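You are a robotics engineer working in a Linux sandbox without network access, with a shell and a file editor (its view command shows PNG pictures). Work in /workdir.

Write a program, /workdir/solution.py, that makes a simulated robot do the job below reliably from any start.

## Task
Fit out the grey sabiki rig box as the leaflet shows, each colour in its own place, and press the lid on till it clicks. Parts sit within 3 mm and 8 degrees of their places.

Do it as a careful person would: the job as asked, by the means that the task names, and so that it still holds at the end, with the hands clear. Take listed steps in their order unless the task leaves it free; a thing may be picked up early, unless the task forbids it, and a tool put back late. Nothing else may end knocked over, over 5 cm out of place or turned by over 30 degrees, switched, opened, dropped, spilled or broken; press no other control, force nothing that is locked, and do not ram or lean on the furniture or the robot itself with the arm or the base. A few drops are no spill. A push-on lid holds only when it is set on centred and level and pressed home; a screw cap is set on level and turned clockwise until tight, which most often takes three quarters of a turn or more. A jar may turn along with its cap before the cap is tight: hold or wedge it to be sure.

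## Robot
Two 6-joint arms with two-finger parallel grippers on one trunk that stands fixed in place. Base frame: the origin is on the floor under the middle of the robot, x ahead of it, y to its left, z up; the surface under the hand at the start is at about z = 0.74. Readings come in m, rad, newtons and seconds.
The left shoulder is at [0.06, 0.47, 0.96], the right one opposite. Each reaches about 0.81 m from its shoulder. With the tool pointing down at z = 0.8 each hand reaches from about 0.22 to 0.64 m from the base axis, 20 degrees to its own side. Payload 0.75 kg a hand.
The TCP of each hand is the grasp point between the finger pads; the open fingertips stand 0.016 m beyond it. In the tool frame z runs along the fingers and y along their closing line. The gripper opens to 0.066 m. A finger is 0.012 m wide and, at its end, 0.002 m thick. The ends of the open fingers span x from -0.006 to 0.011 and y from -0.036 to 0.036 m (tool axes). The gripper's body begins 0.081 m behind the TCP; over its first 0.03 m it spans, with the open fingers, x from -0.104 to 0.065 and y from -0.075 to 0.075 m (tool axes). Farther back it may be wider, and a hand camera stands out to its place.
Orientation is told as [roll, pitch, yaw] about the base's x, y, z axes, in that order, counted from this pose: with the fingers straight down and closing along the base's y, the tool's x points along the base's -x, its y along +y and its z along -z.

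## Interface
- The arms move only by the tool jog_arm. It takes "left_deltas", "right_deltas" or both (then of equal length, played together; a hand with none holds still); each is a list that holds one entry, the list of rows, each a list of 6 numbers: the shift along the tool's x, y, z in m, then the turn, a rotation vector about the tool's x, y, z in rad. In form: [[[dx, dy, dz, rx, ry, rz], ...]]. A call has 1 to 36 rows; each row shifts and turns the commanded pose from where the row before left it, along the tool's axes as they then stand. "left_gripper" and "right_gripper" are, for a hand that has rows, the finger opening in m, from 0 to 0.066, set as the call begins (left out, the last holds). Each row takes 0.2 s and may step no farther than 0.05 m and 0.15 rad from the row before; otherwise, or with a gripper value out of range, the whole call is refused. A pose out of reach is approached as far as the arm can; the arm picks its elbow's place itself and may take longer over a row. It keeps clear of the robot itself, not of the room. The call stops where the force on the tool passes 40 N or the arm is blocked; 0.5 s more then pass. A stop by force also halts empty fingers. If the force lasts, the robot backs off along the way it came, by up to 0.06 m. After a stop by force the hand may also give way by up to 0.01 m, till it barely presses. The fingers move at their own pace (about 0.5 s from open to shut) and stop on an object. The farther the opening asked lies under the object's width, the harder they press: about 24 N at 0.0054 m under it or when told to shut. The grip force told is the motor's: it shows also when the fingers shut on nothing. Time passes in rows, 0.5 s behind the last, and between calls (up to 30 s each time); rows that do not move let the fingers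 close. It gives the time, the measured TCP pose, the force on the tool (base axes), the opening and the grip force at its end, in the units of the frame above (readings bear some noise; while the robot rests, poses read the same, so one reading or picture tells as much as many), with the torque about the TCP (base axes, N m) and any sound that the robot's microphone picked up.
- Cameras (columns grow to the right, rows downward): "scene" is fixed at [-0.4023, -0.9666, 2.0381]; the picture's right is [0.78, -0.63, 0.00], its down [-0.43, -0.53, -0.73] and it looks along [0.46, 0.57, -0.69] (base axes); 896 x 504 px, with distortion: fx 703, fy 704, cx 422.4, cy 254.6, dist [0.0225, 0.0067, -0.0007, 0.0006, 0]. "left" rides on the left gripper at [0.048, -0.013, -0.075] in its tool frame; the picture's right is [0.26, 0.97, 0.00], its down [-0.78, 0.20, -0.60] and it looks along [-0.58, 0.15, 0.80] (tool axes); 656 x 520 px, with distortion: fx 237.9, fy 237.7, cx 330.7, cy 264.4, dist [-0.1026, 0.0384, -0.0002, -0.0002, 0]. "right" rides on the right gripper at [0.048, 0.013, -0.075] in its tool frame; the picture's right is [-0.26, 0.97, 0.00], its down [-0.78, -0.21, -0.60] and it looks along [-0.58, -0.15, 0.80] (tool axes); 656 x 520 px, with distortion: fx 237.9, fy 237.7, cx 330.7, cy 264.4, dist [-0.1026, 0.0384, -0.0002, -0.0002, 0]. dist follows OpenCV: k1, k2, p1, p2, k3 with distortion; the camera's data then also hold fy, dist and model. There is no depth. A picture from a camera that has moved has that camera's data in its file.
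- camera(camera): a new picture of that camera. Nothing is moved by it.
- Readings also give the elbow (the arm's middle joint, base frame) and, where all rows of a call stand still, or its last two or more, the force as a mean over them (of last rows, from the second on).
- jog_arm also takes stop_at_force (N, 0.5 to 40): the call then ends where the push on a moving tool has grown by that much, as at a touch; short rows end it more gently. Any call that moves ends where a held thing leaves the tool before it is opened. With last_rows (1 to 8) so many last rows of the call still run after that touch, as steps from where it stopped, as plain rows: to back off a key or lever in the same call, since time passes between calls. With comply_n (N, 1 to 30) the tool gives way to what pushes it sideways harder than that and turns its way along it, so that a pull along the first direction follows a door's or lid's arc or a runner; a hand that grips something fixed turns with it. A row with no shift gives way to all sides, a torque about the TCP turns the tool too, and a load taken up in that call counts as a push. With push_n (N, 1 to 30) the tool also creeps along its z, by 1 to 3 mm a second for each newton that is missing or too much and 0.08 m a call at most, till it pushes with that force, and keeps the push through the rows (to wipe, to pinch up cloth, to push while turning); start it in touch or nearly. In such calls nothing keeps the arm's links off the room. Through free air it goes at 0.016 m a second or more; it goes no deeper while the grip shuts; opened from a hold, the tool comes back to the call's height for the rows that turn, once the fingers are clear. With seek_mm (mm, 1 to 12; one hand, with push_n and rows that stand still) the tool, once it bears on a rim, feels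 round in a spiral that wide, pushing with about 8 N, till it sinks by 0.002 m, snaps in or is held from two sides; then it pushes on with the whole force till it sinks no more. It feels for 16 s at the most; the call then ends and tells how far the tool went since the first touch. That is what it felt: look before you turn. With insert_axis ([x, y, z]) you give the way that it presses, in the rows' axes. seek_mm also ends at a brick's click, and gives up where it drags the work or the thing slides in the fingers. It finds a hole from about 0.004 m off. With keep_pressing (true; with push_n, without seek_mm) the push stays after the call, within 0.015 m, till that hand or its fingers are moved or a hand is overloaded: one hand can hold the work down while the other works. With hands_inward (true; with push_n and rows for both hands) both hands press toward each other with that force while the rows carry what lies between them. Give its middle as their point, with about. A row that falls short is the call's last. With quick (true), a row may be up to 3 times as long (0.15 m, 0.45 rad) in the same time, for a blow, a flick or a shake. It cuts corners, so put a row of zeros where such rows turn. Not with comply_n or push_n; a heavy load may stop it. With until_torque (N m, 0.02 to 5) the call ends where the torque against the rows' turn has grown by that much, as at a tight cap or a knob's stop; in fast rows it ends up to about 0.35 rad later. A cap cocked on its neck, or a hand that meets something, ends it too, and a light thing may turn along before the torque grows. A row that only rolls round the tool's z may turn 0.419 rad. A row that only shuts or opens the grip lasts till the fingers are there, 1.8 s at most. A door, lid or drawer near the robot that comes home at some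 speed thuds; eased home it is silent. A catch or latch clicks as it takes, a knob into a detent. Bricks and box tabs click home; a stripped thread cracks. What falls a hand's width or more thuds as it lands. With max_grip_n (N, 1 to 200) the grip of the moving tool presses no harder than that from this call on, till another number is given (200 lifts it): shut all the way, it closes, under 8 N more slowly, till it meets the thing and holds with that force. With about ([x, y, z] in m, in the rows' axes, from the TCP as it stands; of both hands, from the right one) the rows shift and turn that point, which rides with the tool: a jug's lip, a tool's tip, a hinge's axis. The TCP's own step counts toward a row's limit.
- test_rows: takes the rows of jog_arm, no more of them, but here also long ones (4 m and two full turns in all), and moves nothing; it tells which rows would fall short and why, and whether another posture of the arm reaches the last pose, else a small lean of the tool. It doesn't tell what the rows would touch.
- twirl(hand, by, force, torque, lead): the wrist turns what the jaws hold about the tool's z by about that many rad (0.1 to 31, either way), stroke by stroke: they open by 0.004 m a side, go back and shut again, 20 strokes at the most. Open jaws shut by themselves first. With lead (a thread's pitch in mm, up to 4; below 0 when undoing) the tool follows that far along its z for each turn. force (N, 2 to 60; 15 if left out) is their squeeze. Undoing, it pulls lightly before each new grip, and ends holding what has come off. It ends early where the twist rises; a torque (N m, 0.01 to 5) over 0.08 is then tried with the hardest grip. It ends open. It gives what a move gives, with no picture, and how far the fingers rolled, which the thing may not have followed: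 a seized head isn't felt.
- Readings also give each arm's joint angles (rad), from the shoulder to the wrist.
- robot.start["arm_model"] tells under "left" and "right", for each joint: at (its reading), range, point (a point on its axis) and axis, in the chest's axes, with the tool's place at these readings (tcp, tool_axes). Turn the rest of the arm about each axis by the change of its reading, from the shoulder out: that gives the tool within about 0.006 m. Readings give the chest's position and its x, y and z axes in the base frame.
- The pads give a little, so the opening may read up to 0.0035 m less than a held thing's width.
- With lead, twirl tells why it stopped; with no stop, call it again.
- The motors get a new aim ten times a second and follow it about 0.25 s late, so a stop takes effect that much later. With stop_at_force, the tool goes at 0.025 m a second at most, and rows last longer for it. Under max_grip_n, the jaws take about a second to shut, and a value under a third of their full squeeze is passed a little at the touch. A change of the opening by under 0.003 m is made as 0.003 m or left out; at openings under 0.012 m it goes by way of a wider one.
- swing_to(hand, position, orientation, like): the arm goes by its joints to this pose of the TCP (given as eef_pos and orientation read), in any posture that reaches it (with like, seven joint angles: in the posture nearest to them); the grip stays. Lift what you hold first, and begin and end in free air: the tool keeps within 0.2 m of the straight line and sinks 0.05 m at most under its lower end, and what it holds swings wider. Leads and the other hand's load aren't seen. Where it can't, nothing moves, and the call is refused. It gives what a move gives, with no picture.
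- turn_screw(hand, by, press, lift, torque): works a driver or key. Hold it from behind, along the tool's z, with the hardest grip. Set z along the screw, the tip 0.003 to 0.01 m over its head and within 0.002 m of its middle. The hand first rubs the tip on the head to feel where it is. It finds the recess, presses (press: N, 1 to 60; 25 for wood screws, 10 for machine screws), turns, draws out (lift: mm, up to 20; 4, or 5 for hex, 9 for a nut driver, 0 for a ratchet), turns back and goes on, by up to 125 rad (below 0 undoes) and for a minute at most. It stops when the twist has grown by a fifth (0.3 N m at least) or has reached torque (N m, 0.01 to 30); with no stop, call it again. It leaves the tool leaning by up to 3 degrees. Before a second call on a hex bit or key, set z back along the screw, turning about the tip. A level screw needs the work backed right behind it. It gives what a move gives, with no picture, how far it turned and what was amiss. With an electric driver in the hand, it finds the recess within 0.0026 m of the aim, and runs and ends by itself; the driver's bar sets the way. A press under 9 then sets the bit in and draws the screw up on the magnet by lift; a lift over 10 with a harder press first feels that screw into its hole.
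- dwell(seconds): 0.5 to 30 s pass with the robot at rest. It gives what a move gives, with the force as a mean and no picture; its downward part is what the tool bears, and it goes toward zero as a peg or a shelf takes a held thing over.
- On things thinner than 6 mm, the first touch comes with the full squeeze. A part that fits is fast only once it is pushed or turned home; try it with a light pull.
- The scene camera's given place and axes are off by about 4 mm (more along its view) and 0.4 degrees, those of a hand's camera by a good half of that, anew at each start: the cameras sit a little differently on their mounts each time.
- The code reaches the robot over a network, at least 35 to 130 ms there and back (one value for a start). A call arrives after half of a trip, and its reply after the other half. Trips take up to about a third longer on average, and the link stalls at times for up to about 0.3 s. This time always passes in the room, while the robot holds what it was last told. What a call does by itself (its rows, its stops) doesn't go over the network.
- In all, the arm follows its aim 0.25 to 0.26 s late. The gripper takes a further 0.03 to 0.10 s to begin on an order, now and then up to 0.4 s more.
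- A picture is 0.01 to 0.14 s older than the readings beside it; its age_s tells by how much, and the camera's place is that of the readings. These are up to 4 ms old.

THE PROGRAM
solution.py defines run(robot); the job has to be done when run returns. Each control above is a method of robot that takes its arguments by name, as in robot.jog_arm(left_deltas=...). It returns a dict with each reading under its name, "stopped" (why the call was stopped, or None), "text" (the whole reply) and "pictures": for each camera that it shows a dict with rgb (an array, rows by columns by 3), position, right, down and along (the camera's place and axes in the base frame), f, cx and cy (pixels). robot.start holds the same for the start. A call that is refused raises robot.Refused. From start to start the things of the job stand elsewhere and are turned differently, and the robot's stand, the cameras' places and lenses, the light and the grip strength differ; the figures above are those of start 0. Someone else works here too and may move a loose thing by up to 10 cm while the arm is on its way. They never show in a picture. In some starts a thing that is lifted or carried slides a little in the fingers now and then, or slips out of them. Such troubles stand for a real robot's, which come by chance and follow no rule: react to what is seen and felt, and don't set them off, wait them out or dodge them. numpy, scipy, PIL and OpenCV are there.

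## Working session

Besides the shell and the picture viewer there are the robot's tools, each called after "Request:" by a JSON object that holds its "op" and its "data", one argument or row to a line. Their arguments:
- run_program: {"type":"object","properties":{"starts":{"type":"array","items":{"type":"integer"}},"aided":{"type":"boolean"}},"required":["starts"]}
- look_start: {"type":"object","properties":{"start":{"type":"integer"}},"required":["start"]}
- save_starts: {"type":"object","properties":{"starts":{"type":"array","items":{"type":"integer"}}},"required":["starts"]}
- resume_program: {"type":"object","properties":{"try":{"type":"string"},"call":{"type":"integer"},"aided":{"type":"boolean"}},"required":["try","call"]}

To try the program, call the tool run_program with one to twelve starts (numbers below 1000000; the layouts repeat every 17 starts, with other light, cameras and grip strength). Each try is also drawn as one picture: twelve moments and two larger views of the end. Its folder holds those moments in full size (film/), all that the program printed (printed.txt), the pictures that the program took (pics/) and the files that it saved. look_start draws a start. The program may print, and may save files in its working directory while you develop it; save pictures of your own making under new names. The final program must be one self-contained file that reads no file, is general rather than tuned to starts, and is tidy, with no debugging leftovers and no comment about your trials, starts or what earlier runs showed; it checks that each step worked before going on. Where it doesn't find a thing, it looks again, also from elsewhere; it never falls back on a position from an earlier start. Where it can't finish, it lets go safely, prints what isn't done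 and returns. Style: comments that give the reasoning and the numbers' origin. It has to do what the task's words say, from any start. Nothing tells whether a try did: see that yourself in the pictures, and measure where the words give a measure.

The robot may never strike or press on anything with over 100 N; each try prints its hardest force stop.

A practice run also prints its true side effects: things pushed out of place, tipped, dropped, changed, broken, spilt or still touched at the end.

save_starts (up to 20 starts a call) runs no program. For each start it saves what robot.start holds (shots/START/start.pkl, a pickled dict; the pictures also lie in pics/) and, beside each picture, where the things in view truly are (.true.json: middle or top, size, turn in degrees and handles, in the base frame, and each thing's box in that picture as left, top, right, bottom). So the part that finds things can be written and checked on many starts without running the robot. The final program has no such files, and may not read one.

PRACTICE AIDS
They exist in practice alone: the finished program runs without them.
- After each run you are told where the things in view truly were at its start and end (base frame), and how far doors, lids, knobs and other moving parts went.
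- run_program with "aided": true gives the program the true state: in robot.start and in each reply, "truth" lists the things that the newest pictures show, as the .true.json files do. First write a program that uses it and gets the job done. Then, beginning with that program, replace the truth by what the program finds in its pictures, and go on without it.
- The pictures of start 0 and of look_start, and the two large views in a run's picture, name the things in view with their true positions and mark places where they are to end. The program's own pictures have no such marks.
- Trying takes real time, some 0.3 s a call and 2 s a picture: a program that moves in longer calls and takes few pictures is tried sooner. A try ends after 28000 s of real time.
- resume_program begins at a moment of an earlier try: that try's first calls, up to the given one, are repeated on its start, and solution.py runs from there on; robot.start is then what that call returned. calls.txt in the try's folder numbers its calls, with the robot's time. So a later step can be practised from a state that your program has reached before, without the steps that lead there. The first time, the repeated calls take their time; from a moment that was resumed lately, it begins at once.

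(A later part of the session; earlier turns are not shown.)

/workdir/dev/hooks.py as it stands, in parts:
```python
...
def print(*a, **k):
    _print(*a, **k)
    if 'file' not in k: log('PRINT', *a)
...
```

```bash
cd /workdir && cat src/50_arm.py; cat dev/lg.sh; cat dev/e5.py
```

```text
# ------------------------------------------------------------------ the arms

JOINTS = [0, 1, 3, 4, 5, 6]         # the third of the seven readings belongs to no joint


class Setback(Exception):
    """Something did not go as planned."""


def about(axis, angles):
    """Rotation matrices about a coordinate axis (0, 1, 2) for an array of angles."""
    i, j = (axis + 1) % 3, (axis + 2) % 3
    result = np.zeros(np.shape(angles) + (3, 3))
    result[..., axis, axis] = 1
    result[..., i, i] = result[..., j, j] = np.cos(angles)
    result[..., j, i], result[..., i, j] = np.sin(angles), -np.sin(angles)
    return result


class Linkage:
    """The arm as its readings take it to be: waist, shoulder, elbow and a three-axis wrist."""

    def __init__(self, start, side):
        model = start["arm_model"][side]
        shoulder, elbow, wrist, tcp = 1000 * np.array([model["point"][i] for i in (1, 3, 5)] + [model["tcp"]])
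        self.shoulder = shoulder + 1000 * np.array(start["chest position"])
        self.upper, self.fore, self.hand = np.linalg.norm([elbow - shoulder, wrist - elbow, tcp - wrist], axis=1)
        self.sense = np.sign(model["axis"][0][2])       # the left arm's rolling joints count the other way
        outward = about(2, self.sense * model["at"][0])[:, 0]
        self.crank = np.arctan2((elbow - shoulder) @ outward, (elbow - shoulder)[2]) - model["at"][1]
        self.limits = np.array(model["range"])[JOINTS].T

    def forward(self, q):
        q = np.moveaxis(q, -1, 0)
        waist = about(2, self.sense * q[0])
        forearm = waist @ about(1, q[1] + q[2])
        axes = forearm @ about(2, self.sense * q[3]) @ about(1, q[4]) @ about(2, self.sense * q[5])
        result = np.tile(np.eye(4), q.shape[1:] + (1, 1))
        result[..., :3, :3] = axes
        result[..., :3, 3] = (self.shoulder + self.upper * (waist @ about(1, q[1] + self.crank))[..., 2]
                              + self.fore * forearm[..., 2] + self.hand * axes[..., 2])
        return result

    def reach(self, q):
        """How far out from the shoulder the wrist is."""
        return self.upper * np.sin(q[1] + self.crank) + self.fore * np.sin(q[1] + q[2])

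    def joints(self, tools):
        """Joint angles with the elbow up; for a pose out of reach, those with the elbow nearly straight."""
        x, y, z = np.moveaxis(tools[..., :3, 3] - self.hand * tools[..., :3, 2] - self.shoulder, -1, 0)
        bend = np.arccos(((x * x + y * y + z * z - self.upper ** 2 - self.fore ** 2)
                          / (2 * self.upper * self.fore)).clip(-1, 0.985))
        waist = np.arctan2(y, x)
        lift = np.arctan2(np.hypot(x, y), z) - np.arctan2(self.fore * np.sin(bend), self.upper + self.fore * np.cos(bend))
        m = np.swapaxes(about(2, waist) @ about(1, lift + bend), -1, -2) @ tools[..., :3, :3]
        return np.stack([self.sense * waist, lift - self.crank, bend + self.crank,
                         self.sense * np.arctan2(m[..., 1, 2], m[..., 0, 2]), np.arccos(m[..., 2, 2].clip(-1, 1)),
                         self.sense * np.arctan2(m[..., 2, 1], -m[..., 2, 0])], -1)


class Calibration:
    """Where the hand truly is in kit axes for given joint readings, learnt from the pictures.

    A Kalman filter holds 18 errors: of the arm's footing, of each joint's zero and of the hand on the wrist.
    """

    ENCODER = 0.45e-3       # rad; the joints read in steps of 1.5 mrad
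    DRIFT = 0.25e-3         # rad per picture, for what the 18 errors do not explain

    def __init__(self, links, kit_in_base, q):
        self.links = links
        self.footing = inverse(kit_in_base) @ pose(links.shoulder)
        self.errors, self.cov = np.zeros(18), np.zeros((18, 18))
        # The hand is degrees off in its bearing but only millimetres in its place, so at a usual
        # posture the errors cancel, except for the 12 mm to which the scene camera finds the kit.
        cancel = np.eye(18)
        cancel[:3, 3:] = -self._linear(q)[0][:3, 3:]
        root = cancel * np.r_[[12.0] * 3, [0.015] * 3, [0.04] * 6, [3.0] * 3, [0.01] * 3]
        self.cov = self.doubt = root @ root.T
        self.learnt = False

    def _ends(self, errors):
        return nudged(self.footing, errors[:6]) @ pose(-self.links.shoulder), nudged(np.eye(4), errors[12:])

    def tool(self, q, errors=None):
        errors = self.errors if errors is None else errors
        foot, tip = self._ends(errors)
        return foot @ self.links.forward(q + errors[6:12]) @ tip

    def joints(self, tools):
        foot, tip = self._ends(self.errors)
        return self.links.joints(inverse(foot) @ tools @ inverse(tip)) - self.errors[6:12]

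    def _linear(self, q):
        """The tool's derivatives by the errors, and the covariance of its pose."""
        now = self.tool(q)
        slopes = np.array([difference(self.tool(q, self.errors + 1e-5 * e), now) for e in np.eye(18)]).T / 1e-5
        by_joints = slopes[:, 6:12]
        return slopes, slopes @ self.cov @ slopes.T + self.ENCODER ** 2 * by_joints @ by_joints.T + spread(0.15, 0.03)

    def spread(self, q):
        return self._linear(q)[1]

    def learn(self, q, match):
        """Take over a match that was made with spread(q) as its prior."""
        slopes, prior = self._linear(q)
        gain = self.cov @ slopes.T @ np.linalg.inv(prior)
        aim = nudged(self.tool(q), slopes @ gain @ difference(match.pose, self.tool(q)))
        self.errors = self.errors + gain @ difference(match.pose, self.tool(q))
        self.errors = self.errors + gain @ difference(aim, self.tool(q))        # what the linear step left over
        self.cov = self.cov - gain @ (prior - match.cov) @ gain.T
        self.cov[6:12, 6:12] += self.DRIFT ** 2 * np.eye(6)
        self.learnt = True

    def loosen(self, share):
        self.cov = self.cov + share ** 2 * self.doubt


def finger_shape(side):
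    """A finger in tool axes with its tip on y = 0, from its outline in the hand's camera.

    Only its outer part is plain enough to be matched; the rest just hides what lies behind it.
    """
    def ring(z, x0, x1, y0, y1):
        return [(x0, side * y0, z), (x1, side * y0, z), (x1, side * y1, z), (x0, side * y1, z)]

    waist = ring(-18, -13.3, 15.6, 3.2, 15.6)
    return Shape([Solid([ring(15.7, -1.2, 8.8, 0, 1.1), waist], (0, 0, 0)),
                  Solid([waist, ring(-52, -26, 23, 6.5, 31)], (0, 0, 0), drawn=False),
                  Solid([ring(-38, -20, 19, 5.5, 26), ring(-50, -26, 28, 6, 33), ring(-85, -26, 28, 6, 33)],
                        (0, 0, 0), drawn=False)])


FINGERS = {side: finger_shape(side) for side in (-1, 1)}
TIPS = np.array([(3.8, -8, 15.7), (3.8, 8, 15.7)])      # tool axes: two points between the fingertips
WIDE_OPEN = 66.0
TOOL_DOWN = np.diag([-1.0, 1.0, -1.0])


def eased(count):
    """Shares of a way that start and end gently."""
    share = np.arange(1, count + 1) / count
    return (share + share ** 2 * (3 - 2 * share)) / 2


def line(start, end, pace):
    """Poses on the straight way between two, about 'pace' mm apart."""
    way = difference(end, start)
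    count = int(max(np.linalg.norm(way[:3]) / pace, np.linalg.norm(way[3:]) / 0.08)) + 1
    return [nudged(start, share * way) for share in np.arange(1, count + 1) / count]


class Load:
    """A part in the fingers, with its width between the pads and what the opening reads on it."""

    def __init__(self, part, where, width, gap):
        self.part, self.width, self.gap = part, width, gap
        self.gripped = where    # tool axes: where it was gripped,
        self.seat = where       # where it was last seen to slide to,
        self.pose = where       # and where the newest picture shows it


class Arm:
    """One arm, moved in kit axes in spite of its soft, sticky joints.

    A joint rests anywhere within its play of its command plus a sag, and trails by that play when it moves.
    So commands lead by the play. The figures are from step tests; the sag is learnt further at each landing.
    """

    PLAY = 1e-3 * np.array([2.2, 0, 6.5, 3.5, 3.5, 3])
    SAG = 1e-3 * np.array([0, 4.5, 10, 0, -1.5, -1.5])
    BY_REACH = 1e-3 * np.array([0, 0.035, 0, 0, 0, 0])      # per mm: the shoulder bears more, the farther out
    STIFFNESS = np.array([400, 400, 300, 70, 70, 70])       # N m per rad
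    ROLLING = np.array([True, False, False, True, False, True])
    DROP = 10           # mm of descent, after which every joint that takes part has used up its play

    def __init__(self, robot, side):
        self.robot, self.side = robot, side
        self.links, self.calibration = Linkage(robot.start, side), None
        # Parked, the hand hangs over its own end of the board, out of the other's way.
        self.parked = self.links.joints(pose((300, 330 if side == "left" else -330, 1000), TOOL_DOWN))
        self.sag, self.lesson = self.SAG.copy(), None
        self.way = np.zeros(6)      # which way each joint was last driven
        self.read(robot.start)
        self.aim, self.aim_known = self.links.forward(self.q), False        # the commanded pose, in the base frame
        told = pose(1000 * np.array(robot.start[side + "_eef_pos"]),
                    Rotation.from_euler("xyz", robot.start[side + "_orientation"]).as_matrix() @ TOOL_DOWN)
        self.mount = inverse(told) @ View(robot.start["pictures"][side]).told
        self.load = None

    def read(self, reply):
        self.reply = reply
        self.q = np.array(reply[self.side + "_joint angles"])[JOINTS]
        self.gap = 1000 * reply[self.side + "_finger_gap"]
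        self.force = np.array(reply.get(self.side + "_mean force", reply[self.side + "_force"]))

    @property
    def tool(self):
        return self.calibration.tool(self.q)

    def fingers(self, tool):
        return [Body(shape, tool @ pose(side * self.gap / 2 * Y)) for side, shape in FINGERS.items()]

    def carried(self, tool):
        """The fingers and what they hold."""
        return self.fingers(tool) + ([Body(self.load.part.shape, tool @ self.load.pose)] if self.load else [])

    def load_points(self):
        return carry(self.load.pose, self.load.part.shape.points[::4]) if self.load else np.zeros((0, 3))

    def swing(self, q):
        """Go to a posture by an absolute command, after which the commanded pose is known for sure."""
        aim = self.links.forward(q)
        angles = Rotation.from_matrix(aim[:3, :3] @ TOOL_DOWN).as_euler("xyz")
        self.read(self.robot.swing_to(hand=self.side, position=(aim[:3, 3] / 1000).tolist(),
                                      orientation=angles.tolist(), like=np.insert(q, 2, 0).tolist()))
        self.aim, self.aim_known, self.lesson, self.way = aim, True, None, np.zeros(6)

    def lose_aim(self):
        """After a stop or a push the robot goes on from about where the tool is."""
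        self.aim, self.aim_known, self.lesson, self.way = self.links.forward(self.q), False, None, np.zeros(6)

    def send(self, aims, opening=None, **options):
        """Command these poses one after the other. Returns why the arm stopped short, or None."""
        rows = []
        for aim in aims:
            way = difference(aim, self.aim)
            for left in range(int(max(np.linalg.norm(way[:3]) / 49, np.linalg.norm(way[3:]) / 0.147)) + 1, 0, -1):
                shift, twist = difference(aim, self.aim).reshape(2, 3) @ self.aim[:3, :3] / left
                rows.append(np.r_[shift / 1000, twist].round(4))        # the robot takes four decimals
                self.aim = self.aim @ pose(1000 * rows[-1][:3], rotation(rows[-1][3:]))
        if opening is not None:
            options[self.side + "_gripper"] = float(np.clip(opening, 0, WIDE_OPEN)) / 1000
        for first in range(0, len(rows), 36):
            self.read(self.robot.jog_arm(**{self.side + "_deltas": [np.array(rows[first:first + 36]).tolist()]}, **options))
            stopped = self.reply["stopped"] or "out of reach" in self.reply["text"] and "the pose is out of reach"
            if stopped:
                self.lose_aim()
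                return stopped
        return None

    def _band(self, q):
        """The joints' sag and play in a posture."""
        more = self.BY_REACH * self.links.reach(q)
        return self.sag + more, self.PLAY + more

    def _learn_sag(self):
        """Learn from the last landing. This waits till the next move, as a picture may tell the joints more finely."""
        if self.lesson is not None:
            sag, play = self._band(self.q)
            lag = self.q - self.links.joints(self.aim) - sag
            news = np.where(self.lesson != 0, lag + self.lesson * play, lag - lag.clip(-play, play))
            if np.abs(news).max() < 0.025:      # more than that comes from touching something
                self.sag = (self.sag + 0.4 * news).clip(self.SAG - 0.02, self.SAG + 0.02)
            self.lesson = None

    def follow(self, tools, learn=False, **options):
        """Go through these tool poses, one a row."""
        self._learn_sag()
        now = turned_at = self.q
        # A rolling joint is best commanded to the middle of its play, where the scatter does not move it.
        command = np.where(self.ROLLING, now - self.sag, self.links.joints(self.aim))
        aims, way = [], np.where(self.ROLLING, 0, self.way)
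        for goal in self.calibration.joints(np.array(tools)):
            sag, play = self._band(goal)
            onward = (goal - now) * way > 0
            moving = onward | (np.abs(goal - now) > 0.3 * play)     # turning round for less would only add error
            turned_at = np.where(moving & ~onward, now, turned_at)
            way, now = np.where(moving, np.sign(goal - now), way), np.where(moving, goal, now)
            command = np.where(moving, goal - sag + play * way, command)
            aims.append(self.links.forward(command))
        self.way = way
        stopped = self.send(aims + aims[-1:], **options)
        if learn and not stopped:
            self.lesson = way * (np.abs(now - turned_at) > 2e-3)
        return stopped

    def shift(self, goal, pace=6.0, **options):
        return self.follow(line(self.tool, goal, pace), **options)

    def land(self, goal, via=(), then=(), **options):
        """Come straight down on a pose, which is the one way to reach it within about half a millimetre."""
        above = raised(goal, self.DROP)
        path = list(via) + line(via[-1] if len(via) else self.tool, above, 12) + [above] + line(above, goal, 4)
        return self.follow(path + ([goal] + list(then) if len(then) else []), learn=not len(then), **options)

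    def miss(self, goal, points):
        """How far the points (tool axes) lie from where the goal has them: sideways at most, and their mean height."""
        off = carry(self.tool, points) - carry(goal, points)
        return np.linalg.norm(off[:, :2], axis=1).max(), off[:, 2].mean()

    def set_fingers(self, opening, **options):
        self._learn_sag()
        self.send([self.aim] * 2, opening, **options)

    def bear_down(self, force):
        """Bring the force on the tool toward this many N, straight up.

        A command that just lies deeper would also push sideways, since the arm is stiffest along its length.
        So each joint is led by the torque that is still missing there.
        """
        tip = self.links.forward(self.q) @ pose(TIPS.mean(0))
        levers = [(self.links.forward(self.q + 1e-4 * e) @ pose(TIPS.mean(0)) - tip)[:3, 3] / 0.1 for e in np.eye(6)]
        lead = np.array(levers) @ (self.force - force * Z) / self.STIFFNESS
        command = self.links.joints(self.aim)
        return self.send([self.links.forward(command + share * lead) for share in (0.5, 1, 1, 1)])

    def heard(self, *sounds):
        return any(sound in line for sound in sounds for line in self.reply["text"].splitlines() if line.startswith("heard"))
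#!/bin/bash
# lg.sh run start from to [pattern]
awk -v a=$3 -v b=$4 '$1+0>=a && $1+0<=b && $1 ~ /^[0-9]+$/' /workdir/runs/$1_start$2/log.txt | grep -E "${5:-.}" | cut -c1-230 | sed -E 's/  */ /g; s/np\.(int|float)64//g; s/^ ?([0-9]+) [0-9.]+ /\1 /; s/-0\.0/0/g; s/\b0\.0\b/0/g; s/\[ /[/g'
def experiment(robot):
    b=Bench(robot);b.get_ready();b.survey()
    p=[p for p in b.parts if p.name=='long divider'][0];berth=p.berth
    for i in range(4):
        fit(b,p)
        if i<3:
            p.berth=p.homes[0];fit(b,p);p.berth=berth
    b.park()
```

```bash
cd /workdir && grep -n "PRINT" runs/015_start106/log.txt | head; tail -n 25 runs/015_start15/log.txt | cut -c1-220
```

```text
386: 212  441.1 PRINT long divider: it slipped out of the fingers
417: 233  491.2 PRINT long divider: it is nowhere to be seen
449: 253  538.5 PRINT long divider: it is nowhere to be seen
481: 273  586.3 PRINT long divider: it is nowhere to be seen
514: 293  633.5 PRINT long divider: it is nowhere to be seen
546: 313  681.4 PRINT long divider: it is nowhere to be seen
578: 333  729.6 PRINT long divider: it is nowhere to be seen
610: 353  778.2 PRINT long divider: it is nowhere to be seen
 167  372.2    load 0.08 0.87/172  from grip (-0.5 0.1 0.7 | -0.4 -0.8 0.1) at [-11.   -2.8  52.9]
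 168  374.4     land  r at [-10.4 -68.4  66.5] off (0.3 0.2 0.9 | 0.1 -0.2 -0.1) lag [-1 -3 25 -1 -5 -8] sag [ -1   1  25   3  -3 -12] F [-1.6, -1.6, 0.5] gap 1.8
 169  374.4    look r score 0.53  news (-0.4 -1.2 0.3 | -0.1 -0.2 0.3) off (-0.1 -1.0 1.2 | -0.0 -0.4 0.2)
 169  374.4    load 0.08 0.88/171  from grip (-0.4 0.2 0.5 | -0.3 -0.6 0.2) at [-11.1  -2.5  49.4]
 169  374.4   lined up part off (-0.1 -2.5 29.4 | -2.6 -0.3 0.1)
 170  379.1     move  r at [-12.6 -67.8  54.7] off (-1.8 0.7 -3.3 | -0.1 0.7 -0.2) lag [-2  7 15  2  5 -3] sag [ -1  -2  30   2  -6 -14] F [-5.3, -4.3, 0.6] gap 1.8
 170  379.1    passes (0.0 -1.5 20.5 | -2.8 0.0 0.0) True part off (-1.8 -0.8 17.0 | -2.9 0.7 -0.2)
 171  381.3     move  r at [-10.5 -65.1  55.2] off (0.2 -0.2 0.2 | -0.0 0.0 -0.0) lag [ -4  -1  34   5  -7 -10] sag [ -1  -2  30   2  -6 -14] F [-4.8, -3.5, -0.3] gap 1.8
 171  381.3    passes (0.0 2.2 17.5 | -2.8 0.0 0.0) True part off (0.2 2.0 17.6 | -2.8 0.0 -0.0)
 172  384.3     move  r at [-10.6 -65.5  45. ] off (0.1 -0.7 -2.5 | -0.0 0.7 -0.4) lag [-3  9 10  2  8 -1] sag [ -1  -2  30   2  -6 -14] F [-3.0, -2.3, 1.8] gap 1.8
 172  384.3    passes (0.0 2.2 10.0 | -2.8 0.0 0.0) True part off (0.4 1.5 7.5 | -2.8 0.7 -0.4)
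 173  386.2     move  r at [ -9.7 -64.1  41.6] off (1.1 3.3 5.4 | 0.4 -0.3 0.2) lag [ 3 43 -2 -3 10 -5] sag [ -1  -2  30   2  -6 -14] F [6.0, 4.6, -1.5] gap 1.8
 174  389.4     move  r at [-10.7 -67.   34.8] off (0.1 0.3 -0.4 | 0.2 0.5 -0.2) lag [-5  4 12  4  7 -6] sag [ -1  -2  30   2  -6 -14] F [-2.0, -2.2, 2.0] gap 1.8
 174  389.4    passes (0.0 0.5 2.0 | 0.0 0.0 0.0) True part off (0.1 0.9 0.8 | 0.2 0.5 -0.2)
 175  390.6     move  r at [-10.  -65.9  37.3] off (0.7 1.9 3.6 | 0.2 -0.3 0.4) lag [ -3  42   8   6   6 -12] sag [ -1  -2  30   2  -6 -14] F [7.3, 4.0, -2.7] gap 1.8
 175  390.6    passes (0.0 0.0 -0.5 | 0.0 0.0 0.0) True part off (0.3 2.0 3.3 | 0.2 -0.3 0.4)
 175  390.6   GO_IN long divider True height -0.5 final
 176  391.8     fingers r 17.0 -> 16.8 N 0.1 {}
 177  394.0     move  r at [ -8.4 -64.5  69.8] off (1.1 1.4 4.7 | 0.3 -0.2 0.1) lag [ -1  39  22   7  -1 -15] sag [ -1  -2  30   2  -6 -14] F [0.2, -0.2, -2.1] gap 16.8
 178  394.0    look r score 0.51 * news (-1.5 -1.2 -0.1 | -0.2 -0.1 0.1) off (-0.3 0.3 4.6 | 0.2 -0.3 0.2)
 178  394.0    confirm long divider 0.94/345 0.96/346 0.96/334 0.96/198 0.95/359 moved (0.8 0.3 0.0 | -0.3 3.6 0.4) (2, 0.15)
 178  394.0 == FIT long divider True (0.8 0.3 0.0 | -0.3 3.6 0.4)
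 179  401.1     land  r at [-226.6 -389.9  244.4] off (6.4 -0.4 5.9 | 0.2 -0.5 -0.0) lag [-10   5  -4   4   8 -21] sag [ -1  -2  30   2  -6 -14] F [-0.6, -0.3, 1.0] gap 16.8
 179  401.1   travel r [-233. -389.  238.] z [ 0.    0.01 -1.  ] q [ 0.52 -0.24  2.01 -0.    1.36  0.52]
 179  401.1 END
```

```bash
cd /workdir && ls runs/015_start15 runs/015_start15/film; python3 dev/show.py 015 15 178 2; cat dev/show.py | head -40
```

```text
runs/015_start15:
calls.txt
film
film.png
log.txt
pics
printed.txt
rec.pkl
solution.py

runs/015_start15/film:
00_0s.png
01_31s.png
02_50s.png
03_73s.png
04_103s.png
05_131s.png
06_160s.png
07_198s.png
08_243s.png
09_293s.png
10_348s.png
11_401s.png
# show.py run start n[,n..] [scale] [crop]: pictures with the believed edges
exec(open('/workdir/dev/lib.py').read())
def load_view(folder,rec):
    fs=sorted(glob.glob(f'{folder}/pics/*_{rec["side"]}.png'));R=rec
    return fs
def views(folder):
    R=pickle.load(open(folder+'/rec.pkl','rb'))['looks'];out={}
    for side in('left','right'):
        fs=sorted(glob.glob(f'{folder}/pics/*_{side}.png'),key=lambda f:int(f.split('/')[-1].split('_')[0]))[3:]
        for f,r in zip(fs,[r for r in R if r['side']==side]): r['file']=f;out[r['n']]=r
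    return out
def make(r):
    j=json.load(open(r['file'][:-3]+'json'));j['rgb']=cv2.imread(r['file'])[:,:,::-1];v=View(j);v.pose=r['pose']
    parts=[p for g in leaflet_steps() for p in g]
    for p,(n,T) in zip(parts,r['parts']): p.pose=T
    v.load=None
    if r['load']:
        c=[p for p in parts if p.name==r['load']];held=r['tool']@r['in_hand']
        v.load=c[r.get('which') or 0] if len(c)>1 else c[0];v.load.pose=held
    v.fingers=[Body(sh,r['tool']@pose(s*r['gap']/2*Y)) for s,sh in FINGERS.items()];v.hand=v.fingers
    v.parts=parts;v.fix=[Body(kit_shape())]+[Body(EASEL,T) for T in r['easel']];v.rec=r
    return v
if __name__=='__main__' and len(sys.argv)>3:
    V=views(f'/workdir/runs/{sys.argv[1]}_start{sys.argv[2]}');sc=float(sys.argv[4]) if len(sys.argv)>4 else 1
    crop=list(map(int,sys.argv[5].split(','))) if len(sys.argv)>5 else [0,0,656,520];ims=[];plain=len(sys.argv)>6
    for n in map(int,sys.argv[3].split(',')):
        v=make(V[n]);P=[p for p in v.parts if p.pose is not None]
        im=(cv2.resize(v.rgb[:,:,::-1]/255,None,fx=sc,fy=sc,interpolation=cv2.INTER_CUBIC).clip(0,1)**.75*255).astype(np.uint8)
        for bodies,others,col in(() if plain else((v.fix[:1],P,(0,255,0)),(P,v.fix,(255,0,255)))):
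            for u in v.pixels(Edges(v,bodies,others,3000,shun=v.fingers).points): x,y=np.round((u+.5)*sc-.5).astype(int);im[y:y+1+(sc>2.5),x:x+1+(sc>2.5)]=col
        im=im[int(crop[1]*sc):int(crop[3]*sc),int(crop[0]*sc):int(crop[2]*sc)].copy();cv2.putText(im,str(n),(5,18),0,.6,(0,255,255),1);ims.append(im)
    sheet(ims,max(1,min(len(ims),int(1500//ims[0].shape[1]))))
```

View /workdir/tmp/a.png

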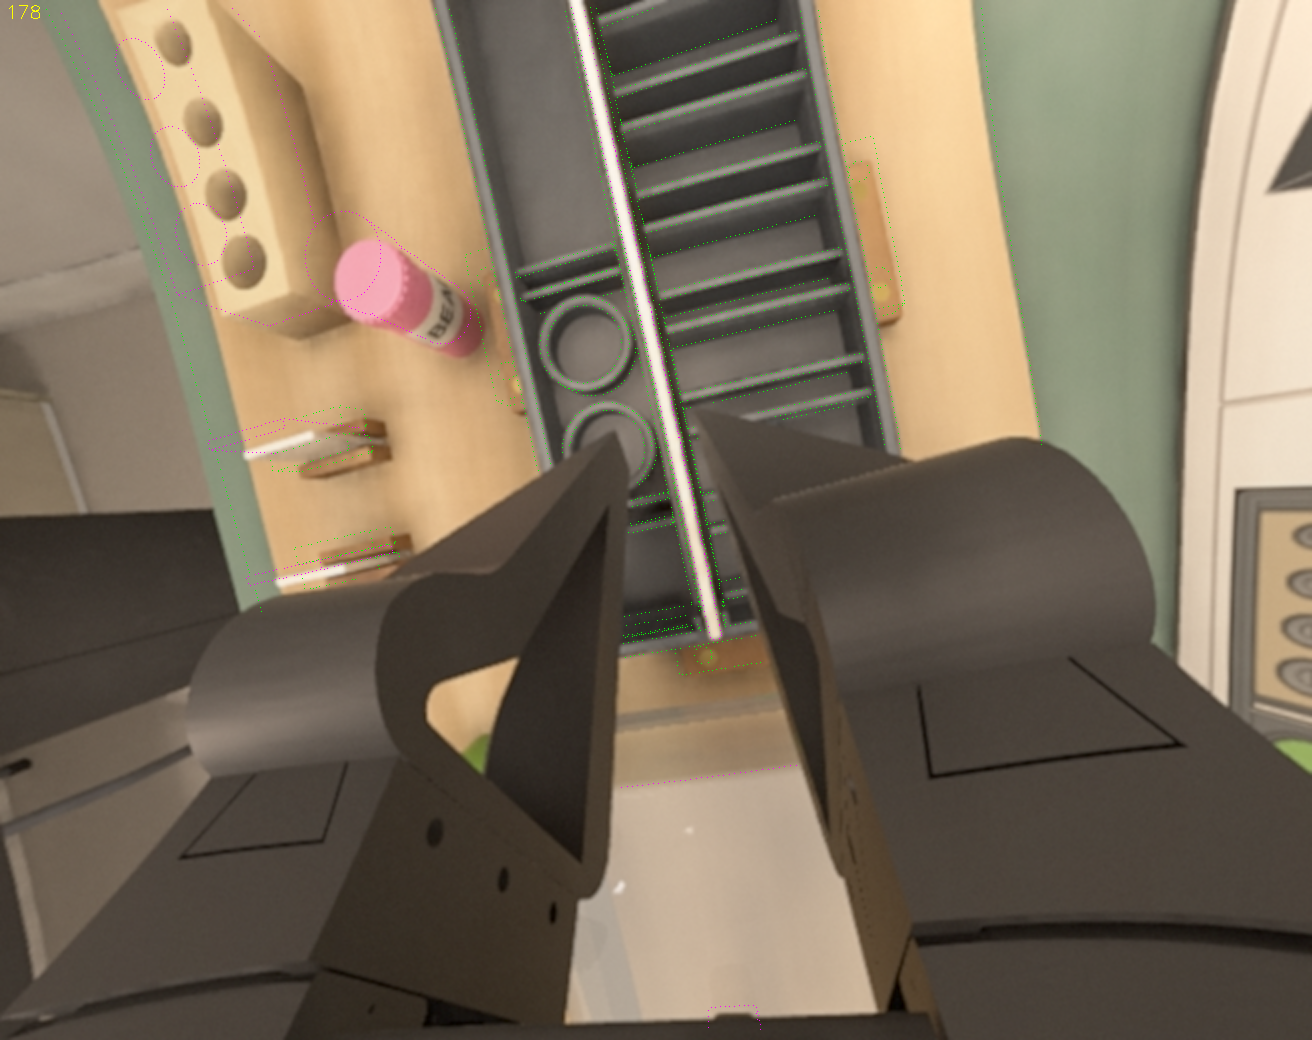

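```bash
cd /workdir && python3 -c "
import cv2,numpy as np
ims=[cv2.imread('runs/015_start%s/film/%s'%(s,f)) for s,f in (('15','00_0s.png'),('15','11_401s.png'))]
print(ims[0].shape)
cv2.imwrite('tmp/a.png',np.vstack(ims))
"; grep " look " runs/015_start15/log.txt | awk '{print $1,$6,$7}' | tr '\n' ';'; grep -n "GO_IN\|FIT" runs/015_start15/log.txt | cut -c1-100
```

```text
(400, 640, 3)
12 0.66 news;14 0.64 news;17 0.62 news;19 0.64 news;21 0.75 news;24 0.80 news;26 0.92 news;29 0.78 news;32 0.68 news;35 0.76 news;38 0.91 news;40 0.74 news;42 0.73 news;44 0.76 news;51 0.72 news;53 0.74 news;61 0.67 news;64 0.62 news;66 0.59 news;69 0.60 news;71 0.59 news;76 0.79 news;79 0.76 news;82 0.88 news;84 0.75 news;86 0.73 news;95 0.66 news;98 0.63 news;100 0.59 news;103 0.63 news;105 0.59 news;110 0.82 news;113 0.79 news;116 0.91 news;118 0.74 news;120 0.74 news;127 0.76 news;136 0.70 news;138 0.69 news;140 0.64 news;143 0.65 news;145 0.89 news;150 0.77 news;152 0.80 news;155 0.91 news;157 0.56 *;159 0.53 news;161 0.56 news;167 0.53 news;169 0.53 news;178 0.51 *;80:  49  122.0   GO_IN long divider False height -0.5 final
98:  58  138.8   GO_IN long divider True height -0.5 final
103:  61  142.3 == FIT long divider True (-1.7 0.3 0.0 | 0.2 6.3 0.0)
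125:  73  172.5   GO_IN long divider True height -0.5 final
130:  76  176.4 == FIT long divider True (0.1 0.2 -0.0 | 0.8 -0.1 0.1)
160:  92  215.6   GO_IN long divider True height -0.5 final
165:  95  218.8 == FIT long divider True (-1.5 0.4 0.0 | -0.1 5.9 0.2)
187: 107  248.7   GO_IN long divider True height -0.5 final
192: 110  252.6 == FIT long divider True (-0.0 -0.1 -0.0 | 0.3 0.0 -0.0)
219: 125  290.9   GO_IN long divider False height -0.5 final
235: 133  308.7   GO_IN long divider True height -0.5 final
240: 136  312.3 == FIT long divider True (-1.5 0.4 0.0 | -0.2 4.8 0.0)
262: 147  335.6   GO_IN long divider True height -0.5 final
267: 150  339.2 == FIT long divider True (-0.1 2.4 -0.0 | 1.9 0.4 -0.1)
295: 165  370.5   GO_IN long divider False height -0.5 final
314: 175  390.6   GO_IN long divider True height -0.5 final
319: 178  394.0 == FIT long divider True (0.8 0.3 0.0 | -0.3 3.6 0.4)
```

View /workdir/runs/015_start15/film.png

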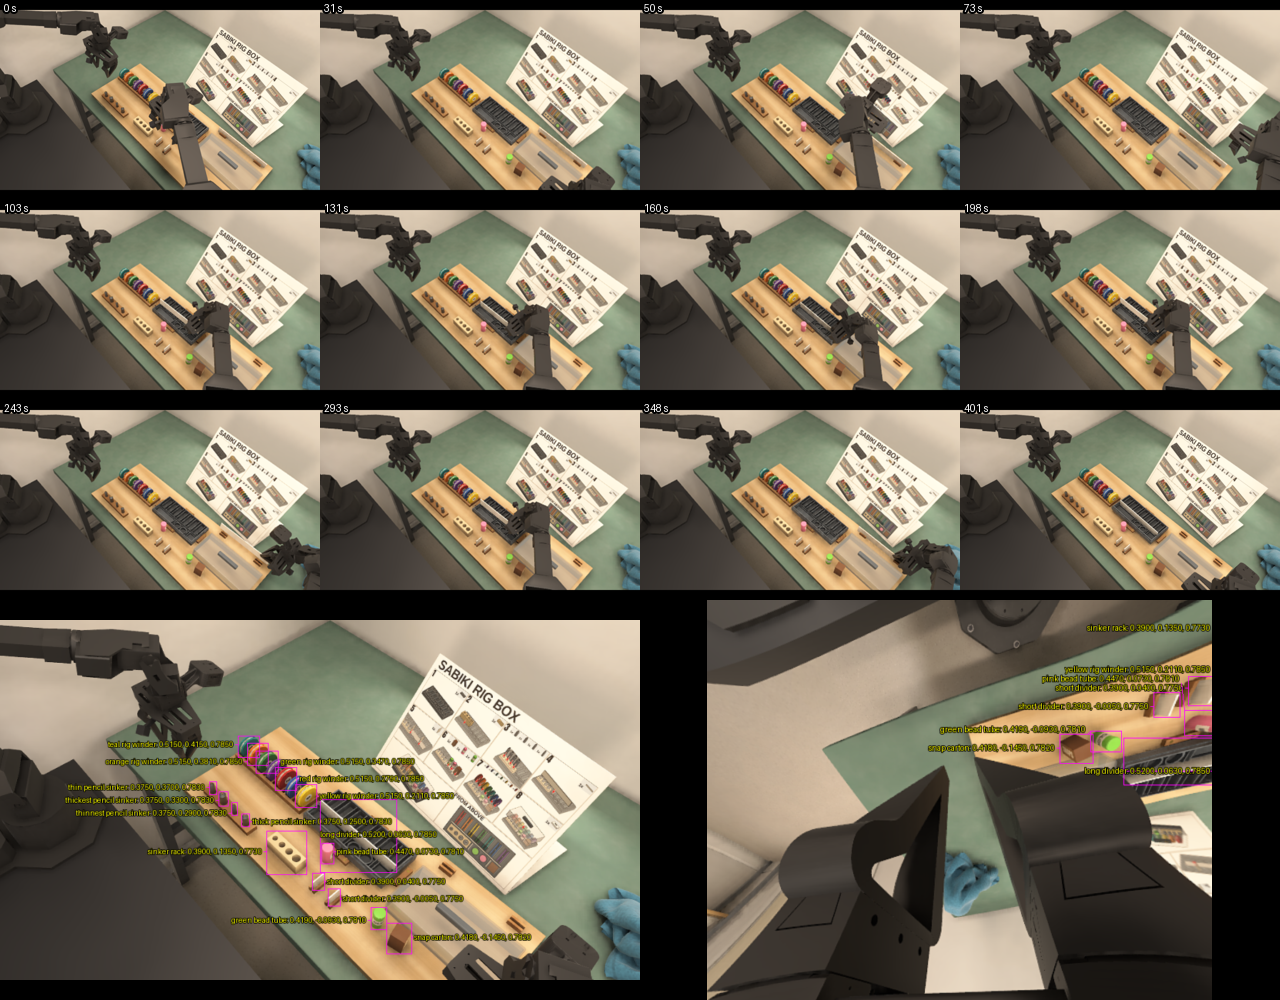

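```bash
cd /workdir && grep " look " runs/015_start117/log.txt | awk '{print $1,$6,$7}' | sed 's/ news//' | tr '\n' ';'; echo; grep "GO_IN\|FIT" runs/015_start117/log.txt | cut -c1-100 | awk '{print $1,$3,$4,$5,$6,$7}' | tr '\n' ';'; python3 dev/show.py 015 15 143,157 1.1
```

```text
12 0.65;14 0.68;17 0.58;19 0.57;21 0.73;24 0.80;26 0.93;29 0.75;32 0.65;35 0.71;38 0.92;40 0.73;42 0.71;44 0.70;52 0.65;54 0.65;57 0.55;59 0.88;64 0.82;66 0.78;68 0.85;71 0.92;73 0.43 **;75 0.51 *;77 0.55 **;84 0.54 *;86 0.48 **;94 0.56;96 0.52;104 0.51 *;106 0.51 *;114 0.68 *;116 0.73;125 0.67;127 0.64;129 0.62;132 0.57;134 0.88;139 0.80;141 0.73;143 0.85;146 0.91;148 0.40 **;150 0.37 **;159 0.58 *;161 0.57;167 0.57;177 0.53;179 0.52;182 0.53;184 0.83 *;189 0.77;191 0.68;194 0.90;196 0.48 **;198 0.51;200 0.53;208 0.45 **;211 0.41 **;
49 GO_IN long divider True height;52 == FIT long divider True;61 GO_IN long divider True height;64 == FIT long divider True;82 GO_IN long divider False height;92 GO_IN long divider False height;102 GO_IN long divider False height;112 GO_IN long divider False height;122 GO_IN long divider True height;125 == FIT long divider True;136 GO_IN long divider True height;139 == FIT long divider True;157 GO_IN long divider False height;165 GO_IN long divider False height;174 GO_IN long divider True height;177 == FIT long divider True;186 GO_IN long divider True height;189 == FIT long divider True;205 GO_IN long divider True height;211 == FIT long divider True;
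```

View /workdir/tmp/a.png

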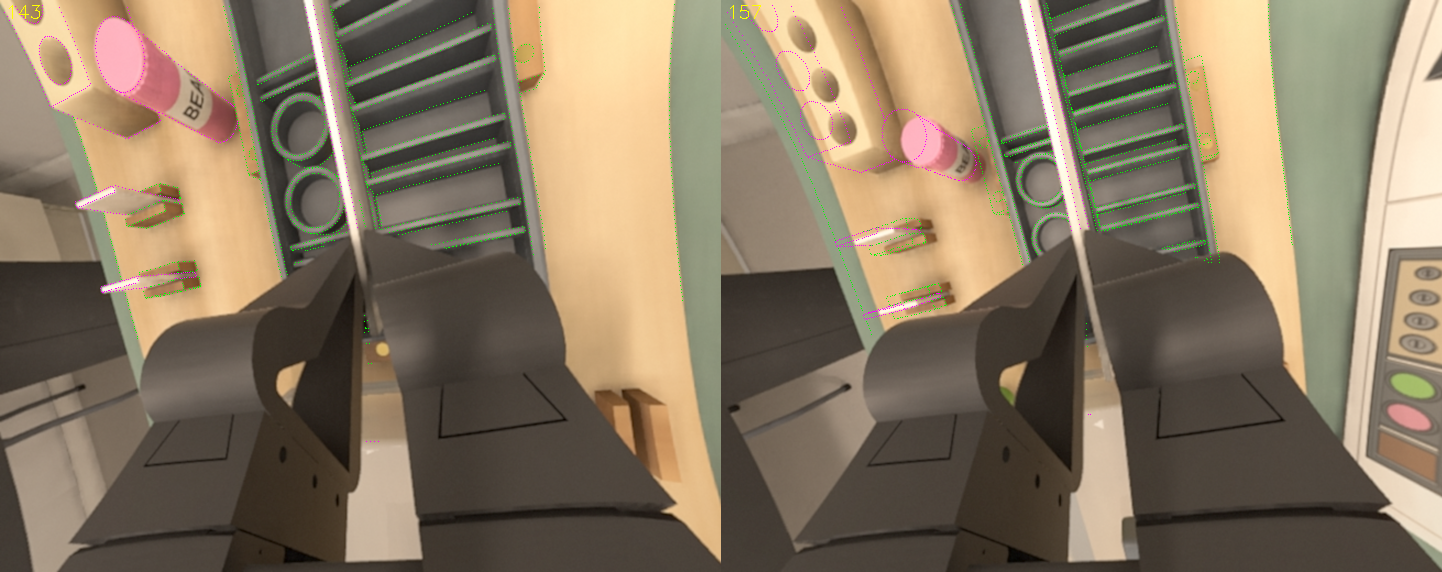

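```bash
cd /workdir && bash dev/lg.sh 015 106 200 216 | cut -c1-200; bash dev/lg.sh 015 106 53 125 "GO_IN|passes|lined" | cut -c1-150 | head -40
```

```text
200 move r at [-11.3 -7.5 44.2] off (0.1 -1.7 -3.0 | -0.3 0.1 -0.3) lag [-3 8 10 -10 -6 9] sag [0 6 13 -2 -7 0] F [0.6, -1.5, 2.3] gap 1.8
200 passes (0 2.2 10.0 | -2.8 0 0) True part off (0.1 0.4 6.9 | -3.1 0.1 -0.3)
201 move r at [-10.7 -8.2 43. ] off (0.6 0.1 4.1 | -0.3 -0.3 -0.1) lag [4 39 2 -18 3 15] sag [0 6 13 -2 -7 0] F [1.4, 0.5, 1.7] gap 1.8
202 move r at [-11.2 -7.7 40.2] off (0.2 0.6 2.4 | 0.1 0 -0.1) lag [-2 3 4 -5 0 6] sag [0 6 13 -2 -7 0] F [-1.6, -3.0, 3.9] gap 1.8
202 passes (0 0.5 2.0 | 0 0 0) True part off (0.2 1.1 3.4 | 0.1 0 -0.1)
203 move r at [-11.2 -7.7 40.2] off (0.2 1.1 3.9 | 0.1 0 0) lag [0 2 0 -2 4 7] sag [0 6 13 -2 -7 0] F [-2.2, -1.8, 5.9] gap 1.8
203 passes (0 0 -0.5 | 0 0 0) True part off (0.2 1.1 3.4 | 0.1 0 0)
203 GO_IN long divider True height -0.5 final
204 fingers r 17.0 -> 16.8 N 0.1 {}
205 move r at [-10.1 -7.6 69.4] off (1.1 0.1 3.8 | 0.2 -0.3 -0.3) lag [0 37 22 -2 -14 3] sag [0 6 13 -2 -7 0] F [0.6, -0.1, -2.6] gap 16.8
206 look r score 0.64 news (-0.4 0.1 -0.6 | 0 0 0.2) off (0.6 0.2 3.1 | 0.1 -0.3 -0.1)
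206 confirm long divider 0.93/415 0.93/437 0.86/288 0.80/284 0.95/389 moved (-0.6 0.9 0 | -0.5 -0.1 -0.3) (2, 0.15)
206 == FIT long divider True (-0.6 0.9 0 | -0.5 -0.1 -0.3)
206 pick long divider ('right', 582, 3.0)
207 land r at [-10.9 -7.5 79.8] off (0.7 -0.8 0.7 | 0 -0.3 -0.3) lag [-2 0 15 -11 -12 7] sag [0 6 13 -2 -7 0] F [0.5, 0.5, 1.1] gap 16.8
207 travel r [-12. -7. 79.] z [0. 0.38 -0.93] q [0.77 0.94 0.84 0.3 1.1 2.24]
208 look r score 0.64 news (0 0.2 0.1 | 0.1 -0.1 0.1) off (0.7 -0.6 0.8 | 0 -0.4 -0.2)
208 see long divider True 0.95/290 moved (0.1 0 0 | 0 -0.2 0) at [-11.5 1. 19.9] (2, 0.15)
209 move r at [-10.8 -7.3 35.8] off (0.8 -0.7 -1.9 | -0.2 0.1 -0.3) lag [-3 9 4 -11 -4 12] sag [0 3 16 -4 -11 1] F [-0.3, -1.5, 1.0] gap 16.8
210 fingers r 0 -> 1.8 N 31.8 {'max_grip_n': 200}
211 look r score 0.66 news (-0.2 0.4 0.1 | 0 0 0.2) off (0 -0.3 -1.8 | -0.2 0.3 -0.2)
211 see long divider True 0.94/98 moved (-0.1 0 0 | -1.9 0.6 0.4) at [-11.6 0.9 19.9] (2, 0.15)
211 berth (array([80., -250., 16.]), np.True_)
212 STOPPED stopped in row 26 (right hand): the held thing left the tool; the commanded pose is now the measured one
212 land r at [78.3 -260. 70. ] off (-1.7 -1.5 10.9 | 0.5 0 -0.4) lag [0 0 0 0 0 0] sag [0 3 16 -4 -11 1] F [1.3, -0.3, 1.0] gap 0
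212 PRINT long divider: it slipped out of the fingers
213 move r at [80. -259.1 165.4] off (1.7 0.8 15.4 | 0.5 -1.2 0.1) lag [0 17 12 2 -4 -1] sag [0 3 16 -4 -11 1] F [1.2, -0.6, -2.5] gap 0
215 land r at [7.9 -266.8 152.7] off (1.0 -0.4 2.1 | 0 0.1 -0.6) lag [-2 3 1 5 5 0] sag [0 3 16 -4 -11 1] F [-0.4, 0.7, 1.0] gap 65.7
215 travel r [7. -266. 151.] z [0.57 0. -0.82] q [0.59 0.24 1.9 -0.65 0.59 1.08]
216 look r score 0.35 ** news (2.9 -3.5 0 | 0.6 1.5 -2.6) off (3.9 -3.8 2.1 | 0.7 1.5 -3.2)
60 lined up part off (-0.7 -1.9 23.1 | -3.1 0.3 -0.2)
61 passes (0 -1.5 20.5 | -2.8 0 0) True part off (-0.6 -0.6 21.6 | -2.6 0 0.1)
62 passes (0 2.2 17.5 | -2.8 0 0) True part off (0.7 2.3 19.5 | -2.9 0 -0.2)
64 passes (0 2.2 10.0 | -2.8 0 0) False part off (1.4 2.7 13.0 | -2.5 -0.1 -0.2)
65 GO_IN long divider False height -0.5 final
69 lined up part off (-1.0 -2.5 26.1 | -2.8 0 -0.1)
70 passes (0 -1.5 20.5 | -2.8 0 0) True part off (0.9 -1.7 21.1 | -2.8 0.2 -0.1)
71 passes (0 2.2 17.5 | -2.8 0 0) True part off (1.8 1.6 19.7 | -2.9 0.1 -0.2)
73 passes (0 2.2 10.0 | -2.8 0 0) True part off (1.9 4.2 10.3 | -2.4 0.1 -0.4)
75 passes (0 0.5 2.0 | 0 0 0) False part off (2.1 2.0 10.3 | 0.5 -0.1 -0.3)
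76 GO_IN long divider False height -0.5 final
80 lined up part off (0.1 -2.9 27.8 | -2.7 0 -0.2)
81 passes (0 -1.5 20.5 | -2.8 0 0) True part off (0.3 0 21.6 | -2.6 0.1 -0.3)
82 passes (0 2.2 17.5 | -2.8 0 0) True part off (2.3 2.7 18.8 | -2.8 -0.2 -0.1)
84 passes (0 2.2 10.0 | -2.8 0 0) True part off (1.6 4.6 10.9 | -2.4 0.1 0)
86 passes (0 0.5 2.0 | 0 0 0) False part off (0.5 3.4 9.5 | 0.2 0.1 0)
87 GO_IN long divider False height -0.5 final
91 lined up part off (-0.8 -0.5 27.7 | -2.6 0.3 0)
92 passes (1.3 -1.5 20.5 | -2.8 0 0) True part off (1.7 -1.3 19.6 | -2.8 0.1 -0.3)
93 passes (1.3 2.2 17.5 | -2.8 0 0) True part off (1.9 2.3 17.8 | -3.1 0.1 0)
95 passes (1.3 2.2 10.0 | -2.8 0 0) True part off (1.9 3.7 9.9 | -2.6 0.2 -0.5)
97 passes (1.3 0.5 2.0 | 0 0 0) False part off (2.4 2.3 9.7 | 0.4 0 -0.3)
98 GO_IN long divider False height -0.5 final
100 lined up part off (-0.6 -2.1 26.2 | -2.8 0 -0.1)
101 passes (-1.3 -1.5 20.5 | -2.8 0 0) True part off (-1.4 -0.6 21.0 | -2.8 -0.2 -0.1)
102 passes (-1.3 2.2 17.5 | -2.8 0 0) True part off (-0.1 2.7 19.7 | -2.8 0 0)
104 passes (-1.3 2.2 10.0 | -2.8 0 0) True part off (0.9 3.0 11.9 | -2.6 0 -0.1)
106 passes (-1.3 0.5 2.0 | 0 0 0) False part off (0.8 1.8 9.8 | 0.4 -0.3 0)
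107 GO_IN long divider False height -0.5 final
111 lined up part off (0.8 -1.8 28.8 | -2.9 -0.4 0.1)
112 passes (0 -0.2 20.5 | -2.8 0 0) True part off (-0.2 -1.3 15.3 | -3.0 0.1 -0.1)
113 passes (0 3.5 17.5 | -2.8 0 0) True part off (-0.1 3.0 18.8 | -3.0 0.2 -0.1)
114 passes (0 3.5 10.0 | -2.8 0 0) True part off (0.7 4.4 12.3 | -2.3 0.2 -0.4)
116 passes (0 1.8 2.0 | 0 0 0) False part off (1.5 3.7 9.7 | 0.4 -0.2 -0.2)
117 GO_IN long divider False height -0.5 final
121 lined up part off (-1.0 -2.3 28.1 | -2.9 0.2 0.2)
122 passes (0 -2.8 20.5 | -2.8 0 0) True part off (-1.1 -1.1 21.7 | -2.5 0.2 0)
123 passes (0 0.9 17.5 | -2.8 0 0) True part off (1.2 1.5 18.5 | -2.8 0 -0.2)
125 passes (0 0.9 10.0 | -2.8 0 0) True part off (1.4 2.4 11.2 | -2.7 0 0)
```

```bash
cd /workdir && grep " look " runs/015_start106/log.txt | awk '{print $1,$6,$7}' | sed 's/ news//' | tr '\n' ';' | cut -c1-1200; python3 dev/show.py 015 106 80,216,218,220 1.0 2>&1 | tail -1;  bash dev/lg.sh 015 106 216 224 "look" | cut -c1-200
```

```text
12 0.64;14 0.67;17 0.64;19 0.64;21 0.64;24 0.74;26 0.76;28 0.71;37 0.69;39 0.70;42 0.70;44 0.65;49 0.68;51 0.67;54 0.75;56 0.75;58 0.72;60 0.74;67 0.73;69 0.74;78 0.71;80 0.69;89 0.67;91 0.70;100 0.71;109 0.66;111 0.67;119 0.69;121 0.70;130 0.60;137 0.67;139 0.68;145 0.68;147 0.68;153 0.65;156 0.76;158 0.70;160 0.69;168 0.65;170 0.66;173 0.68;175 0.57;181 0.68;186 0.63;188 0.66;191 0.70;193 0.70;195 0.67;197 0.66;206 0.64;208 0.64;211 0.66;216 0.35 **;218 0.65;220 0.63;222 0.55;224 0.63;226 0.59;229 0.59;231 0.92;233 0.59;236 0.46 **;238 0.61;240 0.70;242 0.55;244 0.63;246 0.60;249 0.60;251 0.91;253 0.61;256 0.45 **;258 0.62;260 0.70;262 0.56;264 0.63;266 0.60;269 0.59;271 0.91;273 0.62;276 0.47 **;278 0.61;280 0.70;282 0.55;284 0.63;286 0.61;289 0.59;291 0.91;293 0.60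;296 0.48 **;298 0.61;300 0.70;302 0.56;304 0.63;306 0.60;309 0.59;311 0.92;313 0.63;316 0.46 **;318 0.61;320 0.66;322 0.56;324 0.63;326 0.61;329 0.59;331 0.91;333 0.64;336 0.45 **;338 0.61;340 0.70;342 0.56;344 0.62;346 0.60;349 0.59;351 0.91;353 0.64;
216 look r score 0.35 ** news (2.9 -3.5 0 | 0.6 1.5 -2.6) off (3.9 -3.8 2.1 | 0.7 1.5 -3.2)
218 look r score 0.65 news (2.6 1.3 1.9 | -0.2 0 1.0) off (0.8 2.2 2.1 | -0.4 0.1 1.1)
220 look r score 0.63 news (1.1 -3.2 -0.6 | -0.7 -0.2 0.5) off (2.7 -3.6 1.0 | -0.3 -0.1 0.2)
222 look r score 0.55 news (0 -0.5 -1.4 | 0.4 -0.6 0.6) off (-0.7 -1.0 -1.8 | 0.5 -0.4 0.3)
224 look r score 0.63 news (-1.7 1.2 -0.2 | 0.2 -0.3 0) off (-3.3 1.0 -3.0 | 0.1 0.1 -0.1)
```

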